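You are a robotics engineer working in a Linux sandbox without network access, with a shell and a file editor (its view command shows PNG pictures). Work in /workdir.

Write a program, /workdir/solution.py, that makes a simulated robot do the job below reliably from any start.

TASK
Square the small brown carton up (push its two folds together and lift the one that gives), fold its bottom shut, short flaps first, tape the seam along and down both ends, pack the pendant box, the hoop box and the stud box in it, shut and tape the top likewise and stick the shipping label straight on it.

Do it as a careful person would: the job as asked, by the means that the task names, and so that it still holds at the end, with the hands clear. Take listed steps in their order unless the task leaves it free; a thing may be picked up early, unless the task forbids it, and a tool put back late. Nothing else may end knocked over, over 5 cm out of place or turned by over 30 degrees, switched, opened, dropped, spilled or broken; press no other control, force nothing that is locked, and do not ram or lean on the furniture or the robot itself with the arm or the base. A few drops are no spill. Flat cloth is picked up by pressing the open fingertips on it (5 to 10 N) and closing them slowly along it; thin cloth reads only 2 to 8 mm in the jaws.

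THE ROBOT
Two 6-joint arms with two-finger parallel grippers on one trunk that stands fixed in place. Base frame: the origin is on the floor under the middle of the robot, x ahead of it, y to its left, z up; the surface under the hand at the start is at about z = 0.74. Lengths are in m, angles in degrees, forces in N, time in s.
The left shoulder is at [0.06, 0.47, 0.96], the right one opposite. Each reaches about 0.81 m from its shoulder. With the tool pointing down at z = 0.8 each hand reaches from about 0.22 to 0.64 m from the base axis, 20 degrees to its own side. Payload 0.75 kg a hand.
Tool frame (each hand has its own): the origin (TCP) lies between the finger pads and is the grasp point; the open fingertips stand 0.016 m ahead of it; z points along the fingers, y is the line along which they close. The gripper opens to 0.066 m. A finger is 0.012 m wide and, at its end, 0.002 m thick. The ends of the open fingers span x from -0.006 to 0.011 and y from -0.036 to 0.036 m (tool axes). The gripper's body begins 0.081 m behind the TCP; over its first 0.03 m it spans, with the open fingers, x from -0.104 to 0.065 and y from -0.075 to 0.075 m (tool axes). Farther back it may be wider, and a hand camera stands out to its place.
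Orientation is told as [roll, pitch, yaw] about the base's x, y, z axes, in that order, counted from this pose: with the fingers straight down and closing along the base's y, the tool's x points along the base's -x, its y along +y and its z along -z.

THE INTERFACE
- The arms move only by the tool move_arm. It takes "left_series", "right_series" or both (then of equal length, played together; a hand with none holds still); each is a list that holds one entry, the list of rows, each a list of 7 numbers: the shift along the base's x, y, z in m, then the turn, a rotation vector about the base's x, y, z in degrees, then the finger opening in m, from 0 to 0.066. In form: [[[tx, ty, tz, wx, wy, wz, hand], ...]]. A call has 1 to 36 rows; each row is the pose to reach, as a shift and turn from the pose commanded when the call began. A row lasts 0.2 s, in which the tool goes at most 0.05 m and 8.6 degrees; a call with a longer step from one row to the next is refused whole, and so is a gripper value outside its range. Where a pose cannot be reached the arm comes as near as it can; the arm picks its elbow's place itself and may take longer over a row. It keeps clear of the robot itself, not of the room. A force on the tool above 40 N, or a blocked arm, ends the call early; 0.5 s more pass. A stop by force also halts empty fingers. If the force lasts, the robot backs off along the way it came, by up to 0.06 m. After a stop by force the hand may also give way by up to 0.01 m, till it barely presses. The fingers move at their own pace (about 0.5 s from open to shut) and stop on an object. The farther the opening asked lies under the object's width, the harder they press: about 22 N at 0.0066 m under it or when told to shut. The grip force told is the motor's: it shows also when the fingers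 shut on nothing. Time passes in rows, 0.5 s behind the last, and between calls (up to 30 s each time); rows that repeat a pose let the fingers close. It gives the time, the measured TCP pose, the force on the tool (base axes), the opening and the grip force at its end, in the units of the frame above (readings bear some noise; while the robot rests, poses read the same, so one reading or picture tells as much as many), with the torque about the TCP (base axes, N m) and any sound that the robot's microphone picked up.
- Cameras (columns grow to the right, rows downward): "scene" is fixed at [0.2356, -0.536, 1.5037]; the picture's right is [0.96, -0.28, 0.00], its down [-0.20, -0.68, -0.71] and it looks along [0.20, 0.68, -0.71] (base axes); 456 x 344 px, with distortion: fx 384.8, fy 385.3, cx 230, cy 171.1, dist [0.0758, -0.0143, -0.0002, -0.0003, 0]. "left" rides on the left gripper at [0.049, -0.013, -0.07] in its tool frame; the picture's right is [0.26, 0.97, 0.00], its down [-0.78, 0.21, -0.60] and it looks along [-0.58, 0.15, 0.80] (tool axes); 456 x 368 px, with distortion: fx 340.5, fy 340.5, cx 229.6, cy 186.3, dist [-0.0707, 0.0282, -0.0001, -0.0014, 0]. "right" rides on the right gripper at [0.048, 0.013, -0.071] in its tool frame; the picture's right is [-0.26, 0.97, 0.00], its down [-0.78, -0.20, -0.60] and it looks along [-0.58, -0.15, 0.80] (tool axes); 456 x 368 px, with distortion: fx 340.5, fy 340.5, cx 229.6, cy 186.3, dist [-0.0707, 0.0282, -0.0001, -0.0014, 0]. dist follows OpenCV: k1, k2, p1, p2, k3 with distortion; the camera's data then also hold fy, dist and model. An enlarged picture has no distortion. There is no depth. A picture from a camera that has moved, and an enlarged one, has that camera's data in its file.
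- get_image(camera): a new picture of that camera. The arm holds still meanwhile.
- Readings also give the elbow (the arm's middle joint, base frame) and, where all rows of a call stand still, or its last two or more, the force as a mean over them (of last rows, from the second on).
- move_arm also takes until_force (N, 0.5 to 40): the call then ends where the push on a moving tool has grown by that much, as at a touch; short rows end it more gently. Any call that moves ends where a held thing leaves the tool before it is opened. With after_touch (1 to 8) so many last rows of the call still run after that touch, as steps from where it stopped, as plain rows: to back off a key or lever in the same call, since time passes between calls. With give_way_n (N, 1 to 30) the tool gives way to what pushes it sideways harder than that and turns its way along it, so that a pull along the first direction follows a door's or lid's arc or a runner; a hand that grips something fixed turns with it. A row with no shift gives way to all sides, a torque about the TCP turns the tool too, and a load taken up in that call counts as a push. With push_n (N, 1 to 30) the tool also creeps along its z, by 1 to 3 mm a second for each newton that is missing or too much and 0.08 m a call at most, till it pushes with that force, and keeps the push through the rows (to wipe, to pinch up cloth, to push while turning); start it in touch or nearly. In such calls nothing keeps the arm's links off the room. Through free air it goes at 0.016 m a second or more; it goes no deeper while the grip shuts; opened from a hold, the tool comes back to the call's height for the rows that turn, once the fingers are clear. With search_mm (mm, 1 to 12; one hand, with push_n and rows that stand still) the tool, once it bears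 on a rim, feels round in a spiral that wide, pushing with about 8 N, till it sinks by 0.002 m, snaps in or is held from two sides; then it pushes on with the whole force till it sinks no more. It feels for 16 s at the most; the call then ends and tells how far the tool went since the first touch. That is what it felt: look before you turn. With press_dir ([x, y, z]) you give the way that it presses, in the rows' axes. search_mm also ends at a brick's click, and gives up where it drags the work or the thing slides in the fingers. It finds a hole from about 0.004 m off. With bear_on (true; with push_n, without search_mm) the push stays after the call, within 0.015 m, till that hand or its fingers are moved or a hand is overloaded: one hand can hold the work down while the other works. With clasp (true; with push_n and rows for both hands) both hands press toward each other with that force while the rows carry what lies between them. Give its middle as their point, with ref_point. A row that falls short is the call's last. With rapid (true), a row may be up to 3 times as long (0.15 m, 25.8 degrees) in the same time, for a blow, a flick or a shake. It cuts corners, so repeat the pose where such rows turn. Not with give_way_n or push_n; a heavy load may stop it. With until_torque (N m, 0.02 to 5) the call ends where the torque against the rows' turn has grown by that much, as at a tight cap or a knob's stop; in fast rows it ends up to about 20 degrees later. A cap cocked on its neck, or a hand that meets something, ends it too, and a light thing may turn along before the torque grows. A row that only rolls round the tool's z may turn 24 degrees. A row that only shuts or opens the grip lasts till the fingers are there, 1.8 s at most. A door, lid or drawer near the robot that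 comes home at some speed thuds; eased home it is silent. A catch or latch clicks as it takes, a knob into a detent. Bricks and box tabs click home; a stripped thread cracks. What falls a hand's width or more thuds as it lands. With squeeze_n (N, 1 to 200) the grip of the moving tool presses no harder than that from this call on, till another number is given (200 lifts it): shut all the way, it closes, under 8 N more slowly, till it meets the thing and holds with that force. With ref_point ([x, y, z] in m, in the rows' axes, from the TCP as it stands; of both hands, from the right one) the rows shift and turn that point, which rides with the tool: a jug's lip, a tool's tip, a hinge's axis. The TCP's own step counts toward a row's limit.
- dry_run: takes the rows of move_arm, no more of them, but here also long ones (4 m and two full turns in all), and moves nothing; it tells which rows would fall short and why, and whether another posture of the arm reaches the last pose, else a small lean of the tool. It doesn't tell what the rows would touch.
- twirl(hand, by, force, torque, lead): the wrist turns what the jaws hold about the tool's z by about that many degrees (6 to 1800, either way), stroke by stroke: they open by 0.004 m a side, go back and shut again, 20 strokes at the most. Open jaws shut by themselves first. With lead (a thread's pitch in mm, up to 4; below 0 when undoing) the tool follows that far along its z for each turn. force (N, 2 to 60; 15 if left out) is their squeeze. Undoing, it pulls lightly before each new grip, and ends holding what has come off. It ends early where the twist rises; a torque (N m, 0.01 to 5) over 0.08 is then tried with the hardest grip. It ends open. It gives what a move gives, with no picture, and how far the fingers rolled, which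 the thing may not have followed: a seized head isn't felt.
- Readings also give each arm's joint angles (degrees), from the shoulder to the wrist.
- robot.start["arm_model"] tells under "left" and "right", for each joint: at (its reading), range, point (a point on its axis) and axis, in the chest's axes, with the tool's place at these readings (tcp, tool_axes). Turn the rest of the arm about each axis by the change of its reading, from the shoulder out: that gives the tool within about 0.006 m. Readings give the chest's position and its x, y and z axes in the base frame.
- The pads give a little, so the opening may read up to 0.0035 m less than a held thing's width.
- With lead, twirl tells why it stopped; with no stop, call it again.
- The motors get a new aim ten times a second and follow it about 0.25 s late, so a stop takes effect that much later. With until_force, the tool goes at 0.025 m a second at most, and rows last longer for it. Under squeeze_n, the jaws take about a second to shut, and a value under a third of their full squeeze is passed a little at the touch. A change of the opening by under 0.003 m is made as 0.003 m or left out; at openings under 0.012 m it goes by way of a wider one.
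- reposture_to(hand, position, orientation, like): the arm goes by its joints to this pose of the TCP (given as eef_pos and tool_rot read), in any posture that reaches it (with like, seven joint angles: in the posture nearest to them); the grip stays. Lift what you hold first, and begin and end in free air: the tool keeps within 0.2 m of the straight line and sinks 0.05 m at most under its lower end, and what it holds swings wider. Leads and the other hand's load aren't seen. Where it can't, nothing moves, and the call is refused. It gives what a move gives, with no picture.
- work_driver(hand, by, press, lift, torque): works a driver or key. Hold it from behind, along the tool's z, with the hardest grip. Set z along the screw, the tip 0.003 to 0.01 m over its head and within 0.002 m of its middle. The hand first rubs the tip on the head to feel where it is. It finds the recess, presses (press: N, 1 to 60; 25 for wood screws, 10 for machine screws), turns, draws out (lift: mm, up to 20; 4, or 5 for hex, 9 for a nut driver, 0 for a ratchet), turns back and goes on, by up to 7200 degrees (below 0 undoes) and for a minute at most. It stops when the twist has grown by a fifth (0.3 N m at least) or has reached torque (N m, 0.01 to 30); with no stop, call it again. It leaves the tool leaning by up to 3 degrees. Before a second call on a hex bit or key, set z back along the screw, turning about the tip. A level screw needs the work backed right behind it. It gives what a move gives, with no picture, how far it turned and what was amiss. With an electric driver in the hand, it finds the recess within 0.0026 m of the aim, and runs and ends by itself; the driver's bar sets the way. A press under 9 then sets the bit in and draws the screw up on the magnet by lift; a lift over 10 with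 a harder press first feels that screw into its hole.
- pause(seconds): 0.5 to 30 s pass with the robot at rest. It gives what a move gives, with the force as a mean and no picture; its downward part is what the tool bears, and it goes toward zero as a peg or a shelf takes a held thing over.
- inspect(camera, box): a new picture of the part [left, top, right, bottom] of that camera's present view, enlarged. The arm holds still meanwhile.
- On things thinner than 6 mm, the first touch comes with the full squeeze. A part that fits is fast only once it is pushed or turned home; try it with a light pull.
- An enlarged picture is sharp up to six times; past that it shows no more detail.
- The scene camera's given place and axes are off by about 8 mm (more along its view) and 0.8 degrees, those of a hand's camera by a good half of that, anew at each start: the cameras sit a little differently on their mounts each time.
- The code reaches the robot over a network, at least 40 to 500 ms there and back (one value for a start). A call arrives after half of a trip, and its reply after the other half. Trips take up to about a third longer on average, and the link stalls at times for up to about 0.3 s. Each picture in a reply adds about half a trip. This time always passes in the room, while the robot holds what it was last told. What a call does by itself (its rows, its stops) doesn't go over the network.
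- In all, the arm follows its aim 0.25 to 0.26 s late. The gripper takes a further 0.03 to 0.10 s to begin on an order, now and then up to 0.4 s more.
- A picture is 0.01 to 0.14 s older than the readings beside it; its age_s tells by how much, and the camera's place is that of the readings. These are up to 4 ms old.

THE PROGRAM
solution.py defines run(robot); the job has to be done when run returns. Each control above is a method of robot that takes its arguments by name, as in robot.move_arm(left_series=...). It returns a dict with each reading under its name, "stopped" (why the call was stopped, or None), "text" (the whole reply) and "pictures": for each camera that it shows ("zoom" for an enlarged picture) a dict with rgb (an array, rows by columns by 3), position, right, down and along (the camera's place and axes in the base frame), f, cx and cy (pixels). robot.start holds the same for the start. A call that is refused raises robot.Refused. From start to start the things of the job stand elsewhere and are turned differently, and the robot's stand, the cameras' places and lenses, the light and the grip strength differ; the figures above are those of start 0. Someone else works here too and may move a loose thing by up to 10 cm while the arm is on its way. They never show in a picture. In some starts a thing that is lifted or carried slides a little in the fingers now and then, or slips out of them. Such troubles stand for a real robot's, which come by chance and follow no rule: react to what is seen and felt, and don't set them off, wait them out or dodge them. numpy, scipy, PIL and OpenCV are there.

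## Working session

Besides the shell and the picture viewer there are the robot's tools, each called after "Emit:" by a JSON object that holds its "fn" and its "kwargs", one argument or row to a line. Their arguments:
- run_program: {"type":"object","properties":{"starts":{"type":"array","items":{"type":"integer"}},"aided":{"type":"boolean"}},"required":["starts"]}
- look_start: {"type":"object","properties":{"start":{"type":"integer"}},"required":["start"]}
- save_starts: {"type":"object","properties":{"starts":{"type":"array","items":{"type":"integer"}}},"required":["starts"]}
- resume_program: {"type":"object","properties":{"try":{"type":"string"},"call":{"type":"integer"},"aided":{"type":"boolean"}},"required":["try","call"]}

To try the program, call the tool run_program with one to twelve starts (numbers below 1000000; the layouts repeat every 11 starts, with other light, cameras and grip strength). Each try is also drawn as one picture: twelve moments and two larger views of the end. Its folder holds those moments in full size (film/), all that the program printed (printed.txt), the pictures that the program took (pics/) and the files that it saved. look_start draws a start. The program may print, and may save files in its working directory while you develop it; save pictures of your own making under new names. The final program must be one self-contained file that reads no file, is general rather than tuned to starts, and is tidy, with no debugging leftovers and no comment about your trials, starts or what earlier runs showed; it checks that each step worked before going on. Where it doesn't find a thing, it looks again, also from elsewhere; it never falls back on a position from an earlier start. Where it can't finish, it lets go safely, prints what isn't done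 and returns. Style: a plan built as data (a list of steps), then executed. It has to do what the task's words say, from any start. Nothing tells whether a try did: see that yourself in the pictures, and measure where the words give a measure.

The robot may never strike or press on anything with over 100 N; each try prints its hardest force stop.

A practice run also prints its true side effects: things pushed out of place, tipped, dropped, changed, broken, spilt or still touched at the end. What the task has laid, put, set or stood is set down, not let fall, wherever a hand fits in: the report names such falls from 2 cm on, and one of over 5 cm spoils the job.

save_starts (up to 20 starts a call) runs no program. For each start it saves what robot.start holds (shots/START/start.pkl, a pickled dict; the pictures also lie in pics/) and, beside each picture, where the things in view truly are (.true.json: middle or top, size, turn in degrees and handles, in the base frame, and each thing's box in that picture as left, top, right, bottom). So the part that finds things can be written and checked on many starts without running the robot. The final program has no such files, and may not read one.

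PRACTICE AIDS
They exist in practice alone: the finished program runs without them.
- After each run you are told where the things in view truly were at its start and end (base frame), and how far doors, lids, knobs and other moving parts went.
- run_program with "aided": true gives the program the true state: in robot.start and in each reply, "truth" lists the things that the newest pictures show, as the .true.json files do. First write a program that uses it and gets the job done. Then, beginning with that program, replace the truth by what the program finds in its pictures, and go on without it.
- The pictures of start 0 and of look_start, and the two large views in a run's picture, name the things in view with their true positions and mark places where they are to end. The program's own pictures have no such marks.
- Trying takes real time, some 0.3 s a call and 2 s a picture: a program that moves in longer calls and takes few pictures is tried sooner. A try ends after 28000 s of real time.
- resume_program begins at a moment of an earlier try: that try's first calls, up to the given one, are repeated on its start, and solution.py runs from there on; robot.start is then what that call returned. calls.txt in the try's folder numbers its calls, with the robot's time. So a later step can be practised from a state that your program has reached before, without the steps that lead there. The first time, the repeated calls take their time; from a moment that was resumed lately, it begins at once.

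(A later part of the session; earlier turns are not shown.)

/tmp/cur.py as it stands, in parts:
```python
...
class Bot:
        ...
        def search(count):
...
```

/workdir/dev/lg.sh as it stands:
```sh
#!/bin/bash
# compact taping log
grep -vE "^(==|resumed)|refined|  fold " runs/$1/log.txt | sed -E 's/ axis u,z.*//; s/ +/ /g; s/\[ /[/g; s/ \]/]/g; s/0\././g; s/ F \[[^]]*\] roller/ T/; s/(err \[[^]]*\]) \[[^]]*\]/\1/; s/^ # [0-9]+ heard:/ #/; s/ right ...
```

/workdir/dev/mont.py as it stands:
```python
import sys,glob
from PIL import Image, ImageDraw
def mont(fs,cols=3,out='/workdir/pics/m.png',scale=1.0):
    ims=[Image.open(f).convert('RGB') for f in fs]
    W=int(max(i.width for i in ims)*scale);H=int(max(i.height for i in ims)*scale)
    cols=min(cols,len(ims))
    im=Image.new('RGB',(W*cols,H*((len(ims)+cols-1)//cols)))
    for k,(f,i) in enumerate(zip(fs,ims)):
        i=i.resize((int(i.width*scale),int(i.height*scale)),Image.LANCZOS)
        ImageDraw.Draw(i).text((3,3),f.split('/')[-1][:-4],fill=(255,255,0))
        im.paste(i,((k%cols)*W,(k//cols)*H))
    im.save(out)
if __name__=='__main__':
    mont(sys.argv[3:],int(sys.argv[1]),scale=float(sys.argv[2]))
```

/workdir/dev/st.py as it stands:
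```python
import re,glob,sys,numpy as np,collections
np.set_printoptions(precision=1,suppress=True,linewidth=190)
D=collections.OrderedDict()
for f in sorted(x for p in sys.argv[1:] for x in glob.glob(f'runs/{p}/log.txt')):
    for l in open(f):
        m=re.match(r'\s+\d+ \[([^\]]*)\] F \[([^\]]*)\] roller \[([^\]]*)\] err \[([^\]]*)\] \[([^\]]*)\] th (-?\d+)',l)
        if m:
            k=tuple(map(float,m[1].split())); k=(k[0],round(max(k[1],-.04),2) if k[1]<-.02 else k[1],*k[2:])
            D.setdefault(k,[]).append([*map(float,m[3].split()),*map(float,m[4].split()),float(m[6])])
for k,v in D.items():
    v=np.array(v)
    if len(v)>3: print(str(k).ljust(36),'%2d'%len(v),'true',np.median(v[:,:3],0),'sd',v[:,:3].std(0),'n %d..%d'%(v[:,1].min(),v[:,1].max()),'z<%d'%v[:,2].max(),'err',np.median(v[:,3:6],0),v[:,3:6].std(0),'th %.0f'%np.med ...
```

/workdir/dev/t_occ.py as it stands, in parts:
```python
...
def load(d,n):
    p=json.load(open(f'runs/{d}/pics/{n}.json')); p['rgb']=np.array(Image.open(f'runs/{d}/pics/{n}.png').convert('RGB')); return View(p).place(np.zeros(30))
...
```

```bash
cd /workdir && cat src/b_sight.py src/c_fit.py
```

```text
# ---------------------------------------------------------------- cameras

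# Standard errors: the scene camera's place and turn, then for each arm its joints and its camera's place and turn.
ERRORS = np.r_[[0.006] * 3, [0.6] * 3, np.tile([.5, .5, .5, 2.5, 2.5, 2.5, .003, .003, .003, .4, .4, .4], 2)]
LID = TABLE + 0.034                             # the boxes' printed lids give the level
WOOD = (0, 0.25, 0.38)                          # lightness, redness and yellowness of the table and the card
LENS = np.array([0.0485, -0.013, -0.0705])      # the left camera in its tool's axes; the right one mirrors it
LENS_AXES = frame([-0.58, 0.15, 0.8], np.array([0.26, 0.97, 0]))


class View:
    """A picture freed of distortion, and the place from which it was taken."""

    def __init__(self, picture, hand=None):
        self.hand, self.q = hand, hand and hand.q_read
        self.focal = np.array([picture['f'], picture.get('fy', picture['f'])])
        self.middle = np.array([picture['cx'], picture['cy']])
        self.told = np.array(picture['position']), frame(picture['along'], np.array(picture['right']))
        self.rgb = np.ascontiguousarray(picture['rgb'])
        self.size = self.rgb.shape[1::-1]
        if 'dist' in picture:
            matrix = np.r_[np.c_[np.diag(self.focal), self.middle], [UP]]
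            maps = cv2.initUndistortRectifyMap(matrix, np.array(picture['dist']), None, matrix, self.size, cv2.CV_32F)
            self.rgb = cv2.remap(self.rgb, *maps, cv2.INTER_CUBIC, borderMode=cv2.BORDER_REPLICATE)

    def place(self, errors):
        """Sets the true place and axes, given the errors of the cameras and joints."""
        eye, axes = self.told
        if self.hand is None:
            self.eye, self.axes = eye + errors[:3], turn(errors[3:6]) @ axes
        else:
            own = errors[6:18] if self.hand.sign > 0 else errors[18:]
            (p, told), (true_p, true) = self.hand.fk(self.q), self.hand.fk(self.q + own[:6])
            self.eye = true_p + true @ (told.T @ (eye - p) + own[6:9])
            self.axes = true @ turn(own[9:]) @ told.T @ axes
        return self

    def project(self, points):
        local = (points - self.eye) @ self.axes
        return local[..., :2] / np.maximum(local[..., 2:], 0.01) * self.focal + self.middle

    def shows(self, pixels, border=3):
        return np.all((pixels > border) & (pixels < np.subtract(self.size, border + 1)), -1)

    def local_rays(self, pixels):
        flat = (np.asarray(pixels, float) - self.middle) / self.focal
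        return unit(np.concatenate([flat, np.ones_like(flat[..., :1])], -1))

    def on_level(self, pixels, z):
        """Where the rays through pixels meet a level plane."""
        rays = self.local_rays(pixels) @ self.axes.T
        return self.eye + rays * ((z - self.eye[2]) / np.minimum(rays[..., 2:], -0.02))

    def pixel_size(self, points):
        return norm(points - self.eye) / self.focal[0]

    def tones(self):
        """Lightness, redness and yellowness, as logarithms so that the light's strength drops out."""
        r, g, b = np.log(cv2.GaussianBlur(self.rgb.astype(np.float32), (0, 0), 0.9) + 10).transpose(2, 0, 1)
        return np.dstack([(r + g + b) / 3, r - g, g - b])

    def slopes(self):
        """The change of the tones along columns and rows, in units of a plain edge."""
        slopes = np.stack([cv2.Sobel(self.tones * np.float32([1, 2, 1.3]), cv2.CV_32F, 1 - k, k) / 8 for k in (0, 1)], 2)
        return slopes / max(0.018, 2.5 * np.median(np.sqrt((slopes ** 2).sum((2, 3)))))

    def hues(self):
        """The tones set so that the wood has its known hue, which frees them of the camera's colour cast."""
        tones = self.tones[::3, ::3].reshape(-1, 3)
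        wooden = (abs(tones[:, 1] - WOOD[1]) < 0.2) & (abs(tones[:, 2] - WOOD[2]) < 0.26) & (tones[:, 0] > 3.9)
        hues = self.tones - np.float32(np.median(tones[wooden], 0) - WOOD if wooden.sum() > 200 else (4.7, 0, 0))
        hues[..., 1:] /= np.maximum(norm(hues[..., 1:]) / 0.5, 1)[..., None]
        return hues

    def arms(self):
        """Where the picture is grey and not bright over some width, as the robot is."""
        dull = (norm(self.hues[..., 1:]) < 0.24) & (self.hues[..., 0] < 0.1)
        return cv2.dilate(cv2.morphologyEx(dull.astype(np.uint8), cv2.MORPH_OPEN, np.ones((7, 7))), np.ones((7, 7))) > 0

    def unprinted(self):
        """The same view with fine dark print wiped off."""
        view = copy.copy(self)
        view.rgb = cv2.morphologyEx(self.rgb, cv2.MORPH_CLOSE, cv2.getStructuringElement(cv2.MORPH_ELLIPSE, (9, 9)))
        for name in ('tones', 'slopes', 'hues'):
            view.__dict__.pop(name, None)
        return view

    def cover(self, middles, radii):
        """Counts balls as part of the arms."""
        for middle, radius in zip(middles, radii):
            if (middle - self.eye) @ self.axes[:, 2] > radius:
                centre, size = self.project(middle).astype(int).tolist(), int(radius / self.pixel_size(middle))
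                self.arms = cv2.circle(self.arms.astype(np.uint8), centre, size, 1, -1) > 0

    def at(self, image, pixels):
        column, row = np.clip(np.rint(pixels), 0, np.subtract(self.size, 1)).astype(int).T
        return image[row.T, column.T]


def features(view):
    """Rays to distinct spots of a picture, and their descriptions."""
    grey = cv2.cvtColor(view.rgb, cv2.COLOR_RGB2GRAY)
    bright = cv2.erode(cv2.blur(grey, (9, 9)), np.ones((7, 7))) > 0.45 * np.percentile(grey, 70)
    spots, looks = cv2.SIFT_create(900, contrastThreshold=0.015, enable_precise_upscale=True).detectAndCompute(
        grey, bright.astype(np.uint8))
    if looks is None:
        return np.zeros((0, 3)), np.zeros((0, 128))
    return view.local_rays([spot.pt for spot in spots]), np.sqrt(looks / looks.sum(1, keepdims=True))


def matches(a, b, seen_a, seen_b):
    """The pairs of spots that two views share."""
    if min(len(seen_a[0]), len(seen_b[0])) < 10:
        return np.zeros((0, 2), int)
    likeness = seen_a[1] @ seen_b[1].T
    second, first = np.sqrt(2.001 - 2 * np.partition(likeness, -2, 1)[:, -2:].T)
    j = likeness.argmax(1)
    i = np.flatnonzero((first < 0.82 * second) & (likeness.argmax(0)[j] == np.arange(len(j))))
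    rays_a, rays_b = seen_a[0][i], seen_b[0][j[i]]
    across = np.cross(rays_a @ a.axes.T, rays_b @ b.axes.T)
    near = abs(across @ (b.eye - a.eye)) < 0.06 * norm(across)
    if near.sum() >= 10:
        flat = [rays[near, :2] / rays[near, 2:] for rays in (rays_a, rays_b)]
        agree = cv2.findEssentialMat(*flat, np.eye(3), cv2.RANSAC, 0.99, 0.002, 300)[1]
        if agree is not None and agree.sum() >= 9:
            return np.c_[i, j[i]][near][agree.ravel() > 0]
    return np.zeros((0, 2), int)


def sightings(views):
    """For all spots seen three times or more: the view, the spot's number and the ray."""
    seen = [features(view) for view in views]
    first = np.cumsum([0] + [len(rays) for rays, _ in seen])
    links = np.vstack([matches(views[i], views[j], seen[i], seen[j]) + first[[i, j]]
                       for i, j in itertools.combinations(range(len(views)), 2) if views[i].hand or views[j].hand])
    spot = connected_components(coo_matrix((np.ones(len(links)), links.T), shape=(first[-1],) * 2), False)[1]
    view = np.repeat(np.arange(len(views)), np.diff(first))
    _, pair, count = np.unique(spot * 1000 + view, return_inverse=True, return_counts=True)
    keep = count[pair] == 1
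    keep &= np.bincount(spot, keep)[spot] >= 3
    return view[keep], np.unique(spot[keep], return_inverse=True)[1], np.vstack([rays for rays, _ in seen])[keep]


def adjust(views, errors):
    """Finds the errors with which the rays of all views meet. Also gives the spots and the well matched sightings."""
    view, spot, ray = sightings(views)
    gather = coo_matrix((np.ones(len(spot)), (spot, np.arange(len(spot))))).tocsr()

    def misses(guess, weight):
        for v in views:
            v.place(guess)
        eye, axes = np.array([v.eye for v in views])[view], np.array([v.axes for v in views])[view]
        along = np.einsum('nij,nj->ni', axes, ray)
        across = (np.eye(3) - along[:, :, None] * along[:, None]) * weight[:, None, None]
        points = np.linalg.solve((gather @ across.reshape(-1, 9)).reshape(-1, 3, 3) + 1e-9 * np.eye(3),
                                 (gather @ np.einsum('nij,nj->ni', across, eye))[..., None])[..., 0]
        local = np.einsum('nji,nj->ni', axes, points[spot] - eye)
        return 340 * (local[:, :2] / np.maximum(local[:, 2:], 0.03) - ray[:, :2] / ray[:, 2:]), points

    def residuals(guess):
        miss, points = misses(guess, weight)
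        return np.r_[(miss * np.sqrt(weight)[:, None]).ravel() / scale, (points[lids, 2] - LID) / 0.002]

    weight, lids = np.ones(len(spot)), []
    for round_ in range(18):
        miss, points = misses(errors, weight)
        scale = max(0.7, 1.2 * np.median(norm(miss)))
        weight = (1 + (norm(miss) / scale) ** 2) ** (-1 if round_ < 5 else -2) + 1e-6
        near = (abs(points[:, 2] - LID) < 0.01) & (gather @ (norm(miss) < 1.5) >= 4)
        if round_ >= 10 and near.sum() > 20:
            lids = near & (abs(points[:, 2] - np.median(points[near, 2])) < 0.002)
        now = residuals(errors)
        slope = np.array([(residuals(errors + step / 1000) - now) * 1000 for step in np.diag(ERRORS)])
        errors = errors - ERRORS * np.linalg.solve(slope @ slope.T + np.eye(len(errors)), slope @ now + errors / ERRORS)
    miss, points = misses(errors, weight)
    good = norm(miss) < 1.5
    return errors, points[np.bincount(spot, good) >= 3], np.bincount(view[good], minlength=len(views))


class Eyes:
    """Takes pictures and knows the errors of the cameras and joints."""

    def __init__(self, bot):
        self.bot, self.errors = bot, np.zeros(len(ERRORS))
        self.whole = self.look()

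    def look(self, hand=None):
        camera = hand.side if hand else 'scene'
        return View(self.bot.call('get_image', camera=camera)['pictures'][camera], hand).place(self.errors)

    def zoom(self, point, radius):
        """An enlarged scene picture of what lies round a point, or None if that is out of its sight."""
        middle = self.whole.project(point)
        half = radius * self.whole.focal[0] / norm(point - self.whole.eye) * np.array([1.15, 0.87])
        if not self.whole.shows(middle, -0.3 * half[1]):
            return None
        middle = np.clip(middle, half, self.whole.size - half)
        box = [int(edge) for edge in (*np.maximum(middle - half, 0), *(middle + half))]
        return View(self.bot.call('inspect', camera='scene', box=box)['pictures']['zoom']).place(self.errors)

    def calibrate(self, views):
        self.errors, points, counts = adjust(views, self.errors)
        self.whole.place(self.errors)
        for hand, offset in zip(self.bot.hands, (self.errors[6:12], self.errors[18:24])):
            hand.q, hand.offset = hand.q + offset - hand.offset, offset
            hand.p, hand.R = hand.fk(hand.q)
        return points, counts


# ---------------------------------------------------------------- fitting shapes to pictures
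# A solid is a convex prism: its lower and its upper ring of corners. A shape gives solids for a vector of values.

def prism(outline, low, high):
    return np.array([np.c_[outline, np.full(len(outline), z)] for z in (low, high)])


def slab(x, y, z):
    return prism([(x[0], y[0]), (x[1], y[0]), (x[1], y[1]), (x[0], y[1])], *z)


def drum(centre, radius, z):
    return prism([centre + radius * toward(a)[:2] for a in range(0, 360, 15)], *z)


def placed(solids, origin, axes):
    return [origin + solid @ axes.T for solid in solids]


def corners_of(solids):
    return np.vstack([solid.reshape(-1, 3) for solid in solids])


def faces(solid):
    """The outward normals of the sides and the two ends, and their offsets."""
    low, high = solid
    cap = np.cross(low[1] - low[0], low[2] - low[1])
    normals = unit(np.vstack([np.cross(np.roll(low, -1, 0) - low, high - low), cap, cap]))
    points = np.vstack([low, low[0], high[0]])
    normals *= np.sign(((points - solid.mean((0, 1))) * normals).sum(1))[:, None]
    return normals, (points * normals).sum(1)


def hidden(solids, eye, points):
    covered = np.zeros(len(points), bool)
    for solid in solids:
        normals, offsets = faces(solid)
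        rate = (points - eye) @ normals.T + 1e-12
        meet = (offsets - 0.0002 - normals @ eye) / rate
        covered |= np.where(rate < 0, meet, 0).max(1) < np.where(rate > 0, meet, 1).min(1).clip(max=1)
    return covered


class Edges:
    """Points along the edges of solids that can be seen from a place."""

    def __init__(self, solids, eye, spacing, only=None):
        pairs, first = [], 0
        for number, solid in enumerate(solids):
            ring = np.arange(solid.shape[1])
            normals, offsets = faces(solid)
            facing = (normals @ eye > offsets)[:-2]
            upright = ring if len(ring) == 4 else ring[facing != np.roll(facing, 1)]
            rims = np.c_[ring, np.roll(ring, -1)]
            if only is None or number in only:
                pairs += list(first + np.vstack([rims, rims + len(ring), np.c_[upright, upright + len(ring)]]))
            first += 2 * len(ring)
        corners = corners_of(solids)
        counts = [int(norm(corners[a] - corners[b]) / spacing + 0.75) for a, b in pairs]
        self.ends = np.repeat(pairs, counts, 0).T
        self.share = np.concatenate([(np.arange(n) + 0.5) / max(n, 1) for n in counts])[:, None]
        self.keep(~hidden(solids, eye, self.points(corners)))

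    def keep(self, chosen):
        self.ends, self.share = self.ends[:, chosen], self.share[chosen]

    def points(self, corners):
        return corners[self.ends[0]] * (1 - self.share) + corners[self.ends[1]] * self.share

    def across(self, view, corners):
        """The directions across the edges in a picture."""
        pixels = view.project(corners)
        return unit((pixels[self.ends[1]] - pixels[self.ends[0]] + 1e-9) @ [[0, 1], [-1, 0]])


def contrast(slopes, across):
    """How much of an edge there is across a direction."""
    x, y = across[..., :1], across[..., 1:]
    return norm(slopes[..., 0, :] * x + slopes[..., 1, :] * y) - norm(slopes[..., 1, :] * x - slopes[..., 0, :] * y)


def trace(view, solids, reach, masked, only=None, spacing=0.007):
    """Seeks the picture's edges beside those of the solids. Gives the edge points, their pixels, the directions
    across, how far off (in m) the picture's edges lie, and how plain they are."""
    corners, edges = corners_of(solids), Edges(solids, view.eye, spacing, only)
    pixels = view.project(edges.points(corners))
    edges.keep(view.shows(pixels) & ~(masked & view.at(view.arms, pixels)))
    points, across = edges.points(corners), edges.across(view, corners)
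    pixels, size = view.project(points), view.pixel_size(points)
    if not len(points):
        return edges, pixels, across, size, size
    steps = np.linspace(-1, 1, 21)
    offsets = np.maximum(reach / size, 1.5)[:, None] * steps
    probes = (pixels[:, None] + offsets[..., None] * across[:, None]).astype(np.float32)
    slopes = np.stack([cv2.remap(view.slopes[:, :, k], probes, None, cv2.INTER_LINEAR) for k in (0, 1)], 2)
    strength = contrast(slopes, across[:, None]) * ~(masked & view.at(view.arms, probes))
    peak = (strength >= np.roll(strength, 1, 1)) & (strength > np.roll(strength, -1, 1)) & (abs(steps) < 1)
    plain = np.tanh(strength.clip(0)) * peak
    best = np.arange(len(points)), (plain * (1 - 0.6 * steps ** 2)).argmax(1)
    return edges, pixels, across, offsets[best] * size, plain[best]


def fit(views, shape, values, spread, masked=True, reaches=(0.008, 0.006, 0.004, 0.003, 0.002, 0.002)):
    """Draws the shape's edges onto those of the pictures. The values keep within about their spread of the first."""
    first = values = np.array(values, float)
    free = np.diag(spread)[np.flatnonzero(spread)]
    for reach in reaches:
        solids, moved = shape(values), np.array([corners_of(shape(values + step / 100)) for step in free])
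        matrix, pull = np.eye(len(free)), free @ (first - values) / (free ** 2).sum(1)
        for view in views:
            edges, pixels, across, off, plain = trace(view, solids, reach, masked)
            size = view.pixel_size(edges.points(corners_of(solids)))
            slope = np.array([((view.project(edges.points(c)) - pixels) * across).sum(1) * size * 100 for c in moved])
            weight = plain ** 2 / (1 + (2.5 * off / reach) ** 2) / 0.003 ** 2
            matrix, pull = matrix + slope * weight @ slope.T, pull + slope * weight @ off
        values = values + np.linalg.solve(matrix, pull) @ free
    return values


def agreement(views, solids, masked=True, only=None, reach=0.0015):
    """The share of the solids' visible edges that the pictures show."""
    plain = np.concatenate([trace(view, solids, reach, masked, only)[4] for view in views])
    return plain.sum() / (len(plain) + 5)


def sweep(views, shape, values, reach, turns, step, masked=True, count=3):
    """Tries a shape, whose first values are x, y and yaw, all over a patch of the table. Gives the best places."""
    line = np.arange(-reach, reach + 1e-6, step)
    shifts = np.array([(x, y, 0) for x in line for y in line], np.float32)
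    scores = np.zeros((len(turns), len(shifts)))
    for view in views:
        width = 2 * int(0.6 * step / view.pixel_size(at_height(values, TABLE)) + 0.5) + 1
        maps = np.array([cv2.dilate(np.tanh(contrast(view.slopes, toward(a)[:2]).clip(0) / 1.5) * ~(masked & view.arms),
                                    np.ones((width, width))) for a in range(0, 180, 15)])
        maps = maps - 0.8 * np.array([cv2.blur(m, (5 * width, 5 * width)) for m in maps])
        maps[:, [0, -1]] = maps[:, :, [0, -1]] = 0
        for k, angle in enumerate(turns):
            solids = shape(np.r_[values[:2], values[2] + angle, values[3:]])
            corners, edges = corners_of(solids), Edges(solids, view.eye, 2.5 * step)
            kind = np.rint(heading(edges.across(view, corners).T) / 15).astype(int) % 12
            pixels = view.project(edges.points(corners) + shifts[:, None])
            column, row = np.clip(np.rint(pixels), 0, np.subtract(view.size, 1)).astype(int).transpose(2, 0, 1)
            scores[k] += maps[kind, row, column].sum(1) / np.sqrt(len(kind))
    found = []
    for _ in range(count):
        k, j = np.unravel_index(scores.argmax(), scores.shape)
        found.append(np.r_[values[:2] + shifts[j, :2], values[2] + turns[k], values[3:]])
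        scores[np.ix_(abs(wrap(np.subtract(turns, turns[k]))) < 7, norm(shifts - shifts[j]) < 2.5 * step)] = -np.inf
    return found
```

```bash
cd /workdir && python3 dev/mont.py 3 1 runs/128_start1010/gun_361.png runs/128_start1010/gun_481.png runs/128_start1010/gun_524.png runs/128_start1010/gun_362.png runs/128_start1010/gun_482.png runs/128_start1010/gun_525.png; grep -n "sight_gun" -A22 dev/aid.py | head -60
```

```text
121:if hasattr(Job,'sight_gun'):
122:    _sg=Job.sight_gun
123-    def sg(s,v,sp):
124-        if 'FAKE' in globals(): return
125-        _sg(s,v,sp); draw([v],placed(GUN,*s.held_gun()),'gun'); G_('sight grip %s tau %.0f'%(s.gun_grip[0],atan(s.gun_grip[1][0,2],-s.gun_grip[1][2,2])))
126-    _tg=Job.take_gun
127-    def tg(s):
128-        _tg(s)
129-        if 'FAKE' not in globals() and not Dev.quiet: s.eyes.look(s.left); G_('taken, grip %.0f'%s.left.reading('grip_force'))
130:    Job.take_gun=tg; Job.sight_gun=sg; _roll=Job.roll
131-    def roll(s,*a):
132-        heard=_roll(s,*a)
133-        if Dev.quiet: hub,A=s.held_gun(); print('  ',Dev.n,np.round(a[-1],3),'F',s.left.force.round(),'est',np.round(1000*s.roller()).astype(int),'th %.0f'%atan(A[:,0]@s.carton.axes[:,0],-A[2,0]),'aside %.0f'%(1000*s.aside),repr(heard))
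134-        elif 'roll' in Dev.show and 'FAKE' not in globals(): Z(s.on_carton(a[-1][0]*.8,0,0.05),0.2); G_(f'{Dev.n} {np.round(a[-1],3)} F {s.left.force.round()}'); s.hold and print('      right',s.right)
135-        return heard
136-    Job.roll=roll
137-KEYS=('command','way','sag','w','p','R','q','offset','load','taken')
138-def freeze(x):
139-    if isinstance(x,(Thing,Block)): return ('obj',type(x).__name__,dict(x.__dict__))
140-    if isinstance(x,Hand): return ('hand',x.side)
141-    if isinstance(x,dict): return {k:freeze(v) for k,v in x.items()}
142-    if isinstance(x,tuple): return tuple(map(freeze,x))
143-    return x
144-def thaw(x,job):
145-    if isinstance(x,tuple) and x and isinstance(x[0],str) and x[0]=='obj': o=object.__new__(globals()[x[1]]); o.__dict__.update(x[2]); return o
146-    if isinstance(x,tuple) and x and isinstance(x[0],str) and x[0]=='hand': return getattr(job,x[1])
147-    if isinstance(x,dict): return {k:thaw(v,job) for k,v in x.items()}
148-    if isinstance(x,tuple): return tuple(thaw(v,job) for v in x)
149-    return x
150-def key(last): return '%.2f_%.4f_%.4f'%(last['time_s'],last['left_eef_pos'][0],last['right_eef_pos'][1])
151-def mark(job,k):
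```

View /workdir/pics/m.png

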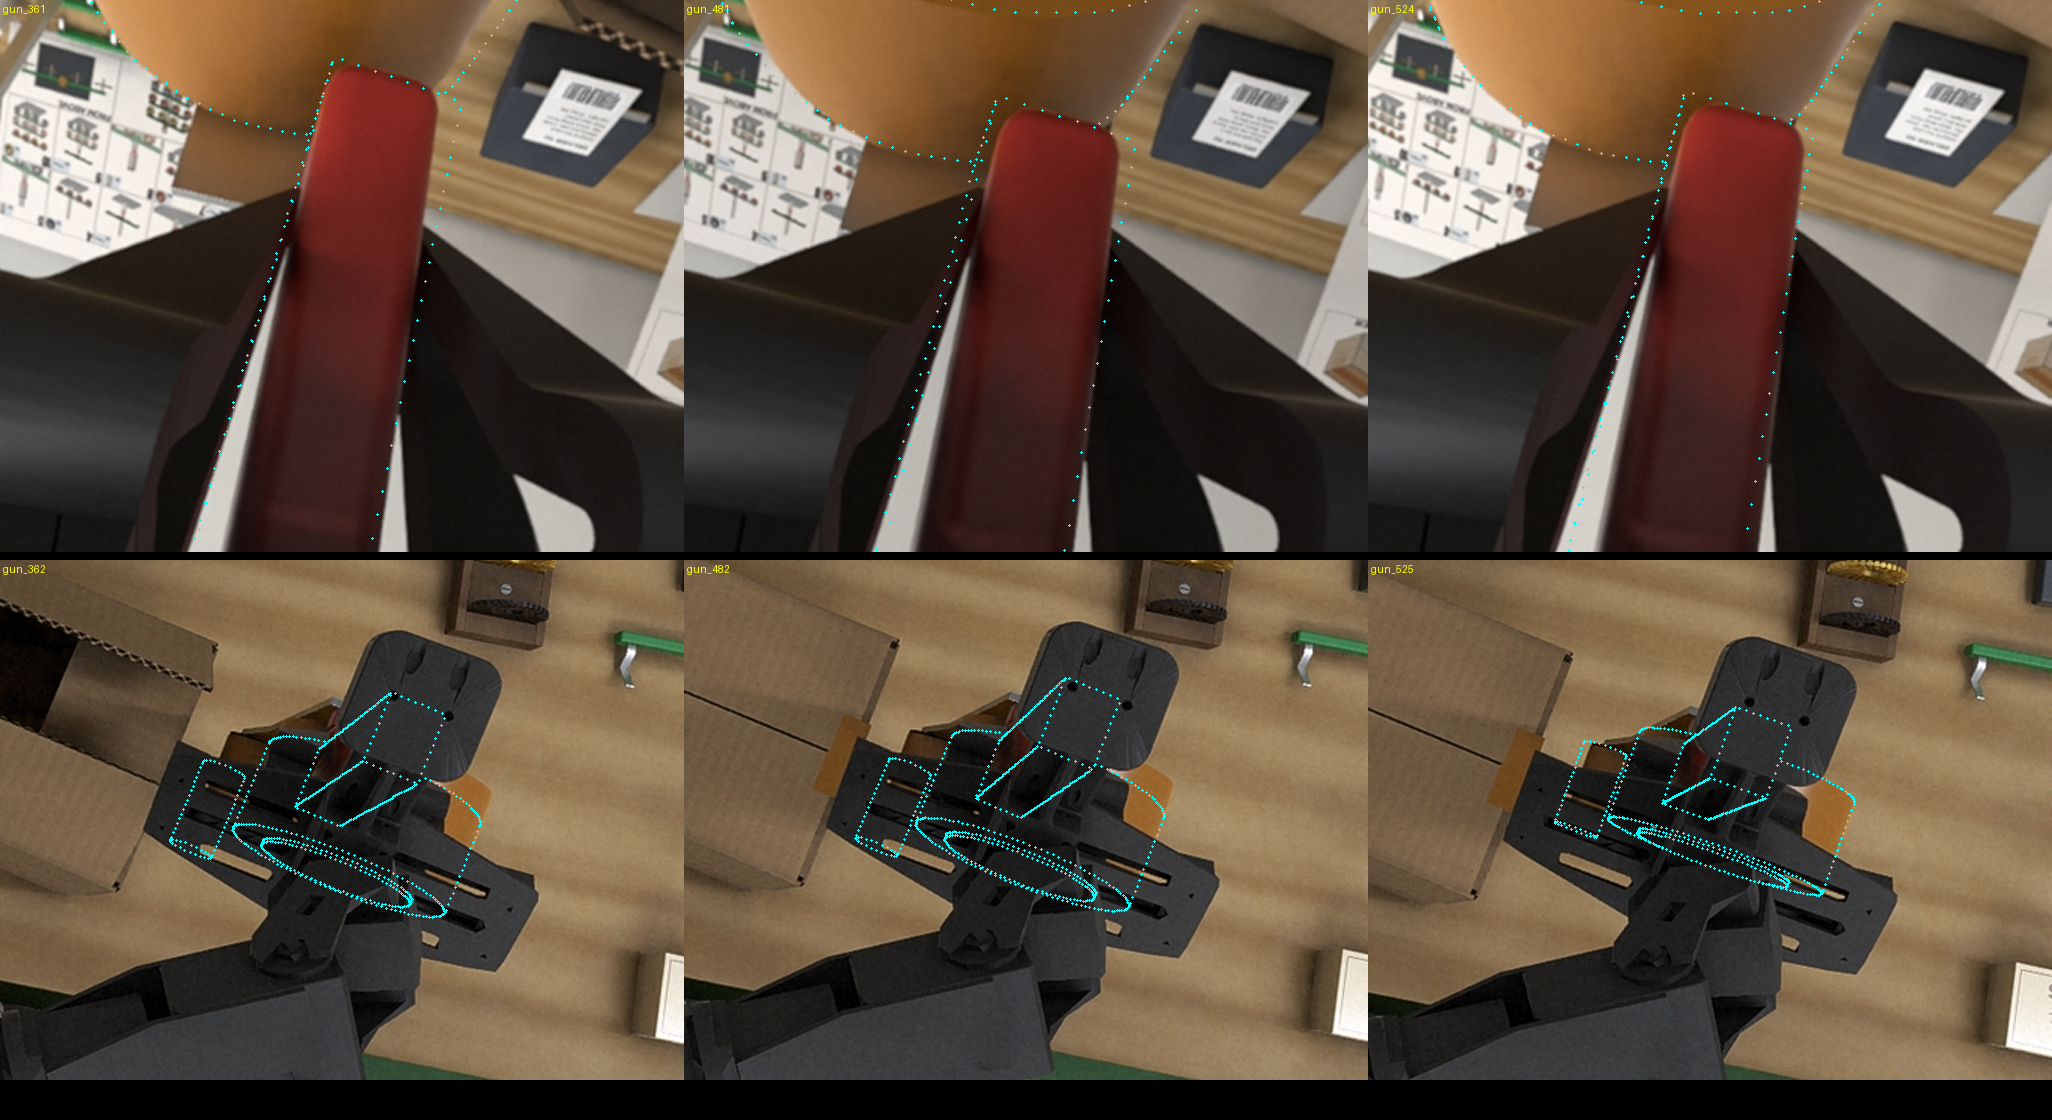

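```bash
cd /workdir && cat > dev/st3.py <<'E'
import re,glob,sys,json,numpy as np
rows=[]
for f in sorted(glob.glob('runs/*_start*/log.txt'),key=lambda f:int(f.split('/')[1].split('_')[0])):
    n=int(f.split('/')[1].split('_')[0])
    if n<int(sys.argv[1]): continue
    L=[l for l in open(f) if 'sight grip' in l]
    try: cam=json.load(open(f.replace('log.txt','pics/000_scene.json')))['position']
    except Exception as e: cam=[0,0,0]
    out=[]
    for a,b in zip(L[::2],L[1::2]):
        e=[[int(x) for x in re.search(r'err \[([^\]]*)\]',l).group(1).split()] for l in (a,b)]
        out.append(f'{e[0]}>{e[1]}'.replace(' ',''))
        rows.append(e[0]+e[1])
    if out: print(f.split('/')[1],np.round(cam,1),*out)
r=np.array(rows); print(r.mean(0).round(1),r.std(0).round(1))
E
python3 dev/st3.py 95 | cut -c1-170; python3 dev/st.py '128*' | tail -40
```

```text
099_start26 [0.1 0.2 1.8] [0,-5,-3]>[1,-6,-7] [-1,-9,-2]>[-1,-5,-2]
108_start63 [0.3 0.1 1.8] [-1,-9,-3]>[-4,-2,-4] [0,-3,-3]>[-2,2,-5] [2,-8,-3]>[-1,-10,0]
108_start57 [-0.1 -0.6  1.8] [-1,0,-3]>[-5,2,-6] [-1,-16,0]>[-3,2,-3] [-2,-12,-1]>[-4,2,-3]
108_start56 [-0.4 -0.3  1.9] [0,-4,-4]>[-2,-1,-6] [-1,3,-5]>[-3,2,-7]
108_start59 [-0.4 -0.4  1.6] [0,-8,-2]>[-5,6,-5]
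108_start62 [-0.2 -0.4  1.4] [3,-3,-3]>[-2,5,-3] [2,-1,-4]>[-1,4,-2]
109_start66 [-0.1 -0.4  1.4] [0,-1,-1]>[-2,2,-2] [2,-11,-1]>[0,-1,-1]
109_start71 [-0.1  0.2  2. ] [1,-16,-1]>[0,-3,-2] [0,-8,-3]>[-1,-1,-3] [0,-14,-1]>[-1,-2,-2] [1,-10,-3]>[-1,-7,1]
109_start69 [ 0.2 -0.9  2.2] [2,-8,-3]>[4,3,-2] [0,-8,-1]>[1,1,-3]
109_start76 [ 0.  -0.3  1.6] [2,-9,-2]>[-2,2,-2] [0,-1,-4]>[-5,1,-6]
109_start72 [-0.1 -0.4  1.5] [-2,-13,-1]>[-3,1,-2] [2,-13,-2]>[-1,1,-3]
109_start75 [-0.1 -0.8  2.1] [-1,-10,-2]>[2,-1,-1] [-1,-13,-3]>[2,-1,-2]
111_start1003 [-0.3 -0.7  2.2] [-1,-16,0]>[0,-4,-1] [0,-7,-2]>[-3,0,-4]
111_start1002 [0.  0.2 1.8] [1,2,-4]>[-1,-2,-1] [0,4,-4]>[0,-1,-4]
117_start69 [0 0 0] [2,-19,0]>[4,1,-3]
119_start1008 [-0.  -0.7  1.7] [2,-1,-3]>[-3,3,-2]
120_start1009 [ 0.1 -0.2  1.6] [1,-8,-4]>[1,4,-5]
120_start1008 [-0.  -0.7  1.7] [2,-7,-4]>[-4,2,-3]
127_start1008 [0 0 0] [0,0,-5]>[-2,2,-2] [1,7,-7]>[-4,3,-4]
128_start1011 [-0.4 -0.7  1.5] [1,-12,-3]>[0,-2,-2]
128_start62 [-0.2 -0.4  1.4] [1,-11,-1]>[-3,1,-4]
128_start1006 [-0.3 -0.6  1.7] [0,-9,-3]>[-4,3,-6]
128_start1010 [0.3 0.2 1.8] [-12,-17,4]>[-12,-22,10] [-8,-21,3]>[-8,-21,8] [-7,-8,-1]>[-5,2,-1]
128_start1008 [-0.  -0.7  1.7] [-6,16,-4]>[-9,8,-2]
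128_start63 [0.3 0.1 1.8] [0,-2,-4]>[-3,-5,-4]
[-0.4 -7.1 -2.4 -2.1 -0.7 -2.5] [2.8 7.2 1.9 3.  5.6 3.1]
(0.13, -0.04, 8.0)                   12 true [140.   -0.5 -50.5] sd [ 8.5 12.5  5.5] n -14..23 z<-45 err [-10.  -2.  -1.] [ 8.3 12.7  6.1] th 11
(0.116, -0.04, 8.0, 3.0)             12 true [117.   4. -46.] sd [ 1.4 13.9  6.1] n -8..30 z<-39 err [-11.   -3.5  -0.5] [ 6.2 12.9  6.1] th 6
(0.116, -0.04, 8.0, 5.6)              7 true [116.   0. -46.] sd [ 1.5 10.   3.7] n -9..24 z<-41 err [-17.   2.   1.] [3.9 9.5 3.7] th 3
(0.116, -0.006, 8.0, 5.6)             7 true [116.   0.  -1.] sd [ 3.8 10.   4.7] n -9..23 z<7 err [-18.   3.   1.] [3.6 9.8 4.1] th 3
(0.1, 0.022, 10.0)                    7 true [107.  -4.  26.] sd [6.2 5.6 4.1] n -14..4 z<30 err [-7.  2. -2.] [6.3 9.2 4.6] th 12
(0.085, 0.022, 12.0)                  7 true [92.  5. 26.] sd [6.1 8.6 4.4] n -2..25 z<31 err [-8.  1. -2.] [6.4 9.3 4.3] th 14
(0.079, 0.02, 12.0)                   7 true [88.  6. 24.] sd [6.7 9.7 4.3] n -1..29 z<30 err [-9.  1. -2.] [6.3 9.6 4.8] th 15
(0.079, 0.012, 12.0, 0.0, 12.0)       7 true [81. -3. 11.] sd [13.4  4.6  7.3] n -7..5 z<13 err [-6.  2. -2.] [7.8 8.8 4.9] th 13
(0.072, 0.012, 14.0, 0.0, 12.0)       7 true [76. -3. 11.] sd [13.2  4.7 11.3] n -9..4 z<12 err [-6.  1. -2.] [8.1 9.3 4.3] th 15
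(0.035, 0.012, 18.0, 0.0, 12.0)       6 true [35.  -1.5 12. ] sd [5.5 3.5 0.5] n -8..2 z<12 err [-5.5  3.  -2.5] [4.3 3.6 2.3] th 16
(-0.015, 0.012, 24.0, 0.0, 12.0)      6 true [-18.5   0.   12. ] sd [4.7 2.9 0. ] n -6..4 z<12 err [-5.5  1.  -4. ] [3.6 3.2 2. ] th 20
(-0.07, 0.012, 38.0, 0.0, 12.0)       6 true [-74.5   0.   12. ] sd [4.2 3.3 0.7] n -4..7 z<13 err [-7.   2.  -4.5] [3.4 3.  1.2] th 30
(-0.122, -0.003, 63.0)                6 true [-129.5    4.5   -6.5] sd [4.5 0.7 5. ] n 4..6 z<0 err [ 1.  6. -6.] [4.7 1.7 4.3] th 62
(-0.13, -0.014, 63.0)                 6 true [-137.5    4.5  -17. ] sd [4.8 2.2 4.6] n 3..9 z<-11 err [ 1.5  6.  -5.5] [4.1 1.7 3.8] th 62
(-0.116, -0.014, 63.0, -3.0)          6 true [-116.     0.5  -17. ] sd [0.9 2.4 3.8] n -2..4 z<-13 err [ 3.5  5.5 -2. ] [3.2 1.8 3.4] th 64
(-0.116, -0.014, 63.0, -6.6)          6 true [-114.5   -1.5  -23. ] sd [1.8 2.3 5.7] n -3..4 z<-17 err [9.  4.5 5. ] [3.9 3.2 5.4] th 65
(-0.116, -0.04, 63.0, -6.6)           6 true [-115.    -1.5  -51. ] sd [1.6 3.  5.5] n -3..6 z<-44 err [9.5 5.  6.5] [3.4 3.7 5.7] th 65
(-0.116, -0.04, 50.0, -6.6)           6 true [-115.    0.  -45.] sd [1.6 2.2 3.3] n -1..5 z<-41 err [12.   3.5  6.5] [2.7 3.4 4.2] th 54
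(-0.116, -0.04, 38.0, -6.6)           6 true [-115.     0.   -40.5] sd [1.  2.5 3.3] n -2..5 z<-37 err [13.  4.  6.] [3.  2.9 3.5] th 43
```

```bash
cd /workdir && for s in 1006 1008 1011 63 62; do echo "--- $s"; dev/lg.sh 128_start$s | grep -E "^ (taken|sight|[0-9]+ \[)" | sed -E 's/ R\[.*F \[[^]]*\]//' | head -14; done
```

```text
--- 1006
 taken, grip 32 roller [-407 28 -112] err [-4 11 2] th -27
 sight grip [-.079 -.027 .] tau 50 roller [135 6 -2] err [0 -9 -3] th 9
 sight grip [-.082 -.026 .001] tau 53 roller [135 6 -2] err [-4 3 -6] th 9
 394 [.13 -.052 8.] T [133 -5 -45] err [-2 5 -6] th 9
 396 [.116 -.052 8. 3.] T [116 -2 -39] err [-7 5 -5] th 6 # rip
 398 [.116 -.052 8. 5.6] T [115 -1 -41] err [-13 5 -3] th 3 # rip
 400 [.116 -.006 8. 5.6] T [106 -1 7] err [-13 6 -3] th 2 # rip
 402 [.1 .022 1.] T [106 -7 30] err [-7 4 -5] th 12
 404 [.085 .022 12.] T [89 3 31] err [-5 4 -5] th 14
 406 [.079 .02 12.] T [84 3 30] err [-5 4 -6] th 14 # rip
 408 [.079 .012 12. . 12.] T [76 -3 13] err [-4 2 -5] th 12
 410 [.072 .012 14. . 12.] T [76 -5 11] err [-6 4 -5] th 15 # rip
 414 [.035 .012 18. . 12.] T [32 -3 12] err [-3 4 -7] th 16 # rip, rip
 416 [-.015 .012 24. . 12.] T [-22 0 12] err [-4 1 -7] th 20 # rip, rip
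--- 1008
 taken, grip 33 roller [-395 108 -117] err [-1 0 2] th -27
 sight grip [-.086 -.027 -.003] tau 55 roller [138 -8 -12] err [-6 16 -4] th 9
 sight grip [-.083 -.028 -.004] tau 53 roller [140 -7 -12] err [-9 8 -2] th 10
 420 [.13 -.052 8.] T [138 -10 -50] err [-6 8 -3] th 11
 422 [.116 -.052 8. 3.] T [117 -5 -46] err [-9 9 -1] th 7
 424 [.13 -.052 8.] T [141 -14 -49] err [-10 6 -2] th 11
 426 [.116 -.052 8. 3.] T [115 -8 -46] err [-8 8 -1] th 6 # rip
 428 [.116 -.052 8. 5.6] T [115 -9 -46] err [-14 8 1] th 4 # rip
 430 [.116 -.006 8. 5.6] T [116 -9 -3] err [-17 8 1] th 4
 432 [.1 .022 1.] T [113 -14 26] err [-12 7 -3] th 14
 434 [.085 .022 12.] T [97 -2 26] err [-12 7 -2] th 16
 436 [.079 .02 12.] T [91 -1 24] err [-11 6 -3] th 16 # rip
 438 [.079 .012 12. . 12.] T [88 -7 11] err [-13 6 -2] th 15
 440 [.072 .012 14. . 12.] T [86 -9 12] err [-11 6 -3] th 17 # rip, rip
--- 1011
 taken, grip 21 roller [-388 41 -117] err [-4 11 7] th -26
 sight grip [-.084 -.027 -.002] tau 50 roller [139 5 -7] err [1 -12 -3] th 9
 sight grip [-.084 -.026 .002] tau 52 roller [139 6 -8] err [0 -2 -2] th 8
 402 [.13 -.052 8.] T [128 -4 -48] err [-1 3 -2] th 8
 404 [.116 -.052 8. 3.] T [117 1 -44] err [-10 -1 -2] th 6
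 406 [.116 -.052 8. 5.6] T [118 1 -48] err [-22 1 2] th 5 # rip
 408 [.116 -.006 8. 5.6] T [117 0 -1] err [-22 1 2] th 5
 410 [.1 .022 1.] T [101 -1 26] err [-2 -1 -1] th 11
 412 [.085 .022 12.] T [86 5 26] err [-3 -1 0] th 13
 414 [.079 .02 12.] T [80 8 23] err [-3 -1 0] th 13 # rip
 416 [.079 .012 12. . 12.] T [75 3 11] err [-3 -2 -1] th 11
 418 [.072 .012 14. . 12.] T [75 1 12] err [-4 -2 -1] th 14 # rip, rip
 422 [.035 .012 18. . 12.] T [30 1 11] err [-3 -2 0] th 15 # rip, rip
 424 [-.015 .012 24. . 12.] T [-21 0 12] err [-4 -1 -1] th 20 # rip, rip
--- 63
 taken, grip 28 roller [-522 62 -122] err [-2 6 4] th -21
 sight grip [-.088 -.026 -.] tau 51 roller [140 0 -13] err [0 -2 -4] th 9
 sight grip [-.088 -.025 -.005] tau 52 roller [141 1 -13] err [-3 -5 -4] th 9
 400 [.13 -.052 8.] T [133 2 -48] err [-3 -5 -4] th 8
 402 [.116 -.052 8. 3.] T [118 7 -44] err [-9 -6 -3] th 6 # rip
 404 [.116 -.052 8. 5.6] T [118 6 -46] err [-21 -2 0] th 4 # rip
 406 [.116 -.006 8. 5.6] T [117 6 -2] err [-22 -3 0] th 4
 408 [.1 .022 1.] T [107 -1 26] err [-7 -2 -2] th 11
 410 [.085 .022 12.] T [92 10 26] err [-8 -4 -2] th 13
 412 [.079 .02 12.] T [83 13 24] err [-5 -4 -2] th 13 # rip
 414 [.079 .012 12. . 12.] T [80 4 11] err [-6 -2 -2] th 12
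 416 [.072 .012 14. . 12.] T [74 4 11] err [-5 -4 -2] th 13 # rip
 420 [.035 .012 18. . 12.] T [35 2 11] err [-6 -1 -2] th 16 # rip, rip
 422 [-.015 .012 24. . 12.] T [-20 4 12] err [-4 -4 -4] th 19 # rip, rip
--- 62
 taken, grip 32 roller [-412 88 -116] err [-3 5 3] th -30
 sight grip [-.081 -.026 -.005] tau 49 roller [141 3 1] err [1 -11 -1] th 10
 sight grip [-.083 -.025 -.002] tau 52 roller [141 3 1] err [-3 1 -4] th 11
 381 [.13 -.052 8.] T [133 -3 -47] err [-3 1 -4] th 9
 383 [.116 -.052 8. 3.] T [114 0 -42] err [-5 3 -4] th 5 # rip
 385 [.116 -.052 8. 5.6] T [114 0 -44] err [-13 2 0] th 3 # rip, rip
 387 [.116 -.006 8. 5.6] T [111 0 1] err [-14 3 0] th 3
 389 [.1 .022 1.] T [106 -4 28] err [-7 2 -3] th 12
 391 [.085 .022 12.] T [91 5 29] err [-8 1 -4] th 14
 393 [.079 .02 12.] T [88 6 27] err [-9 1 -4] th 15
 395 [.079 .012 12. . 12.] T [81 -3 12] err [-6 3 -4] th 13 # rip
 397 [.072 .012 14. . 12.] T [76 -3 11] err [-6 1 -4] th 15 # rip
 401 [.035 .012 18. . 12.] T [35 0 12] err [-5 2 -5] th 17 # rip, rip
 403 [-.015 .012 24. . 12.] T [-17 0 12] err [-7 1 -5] th 21 # rip, rip
```

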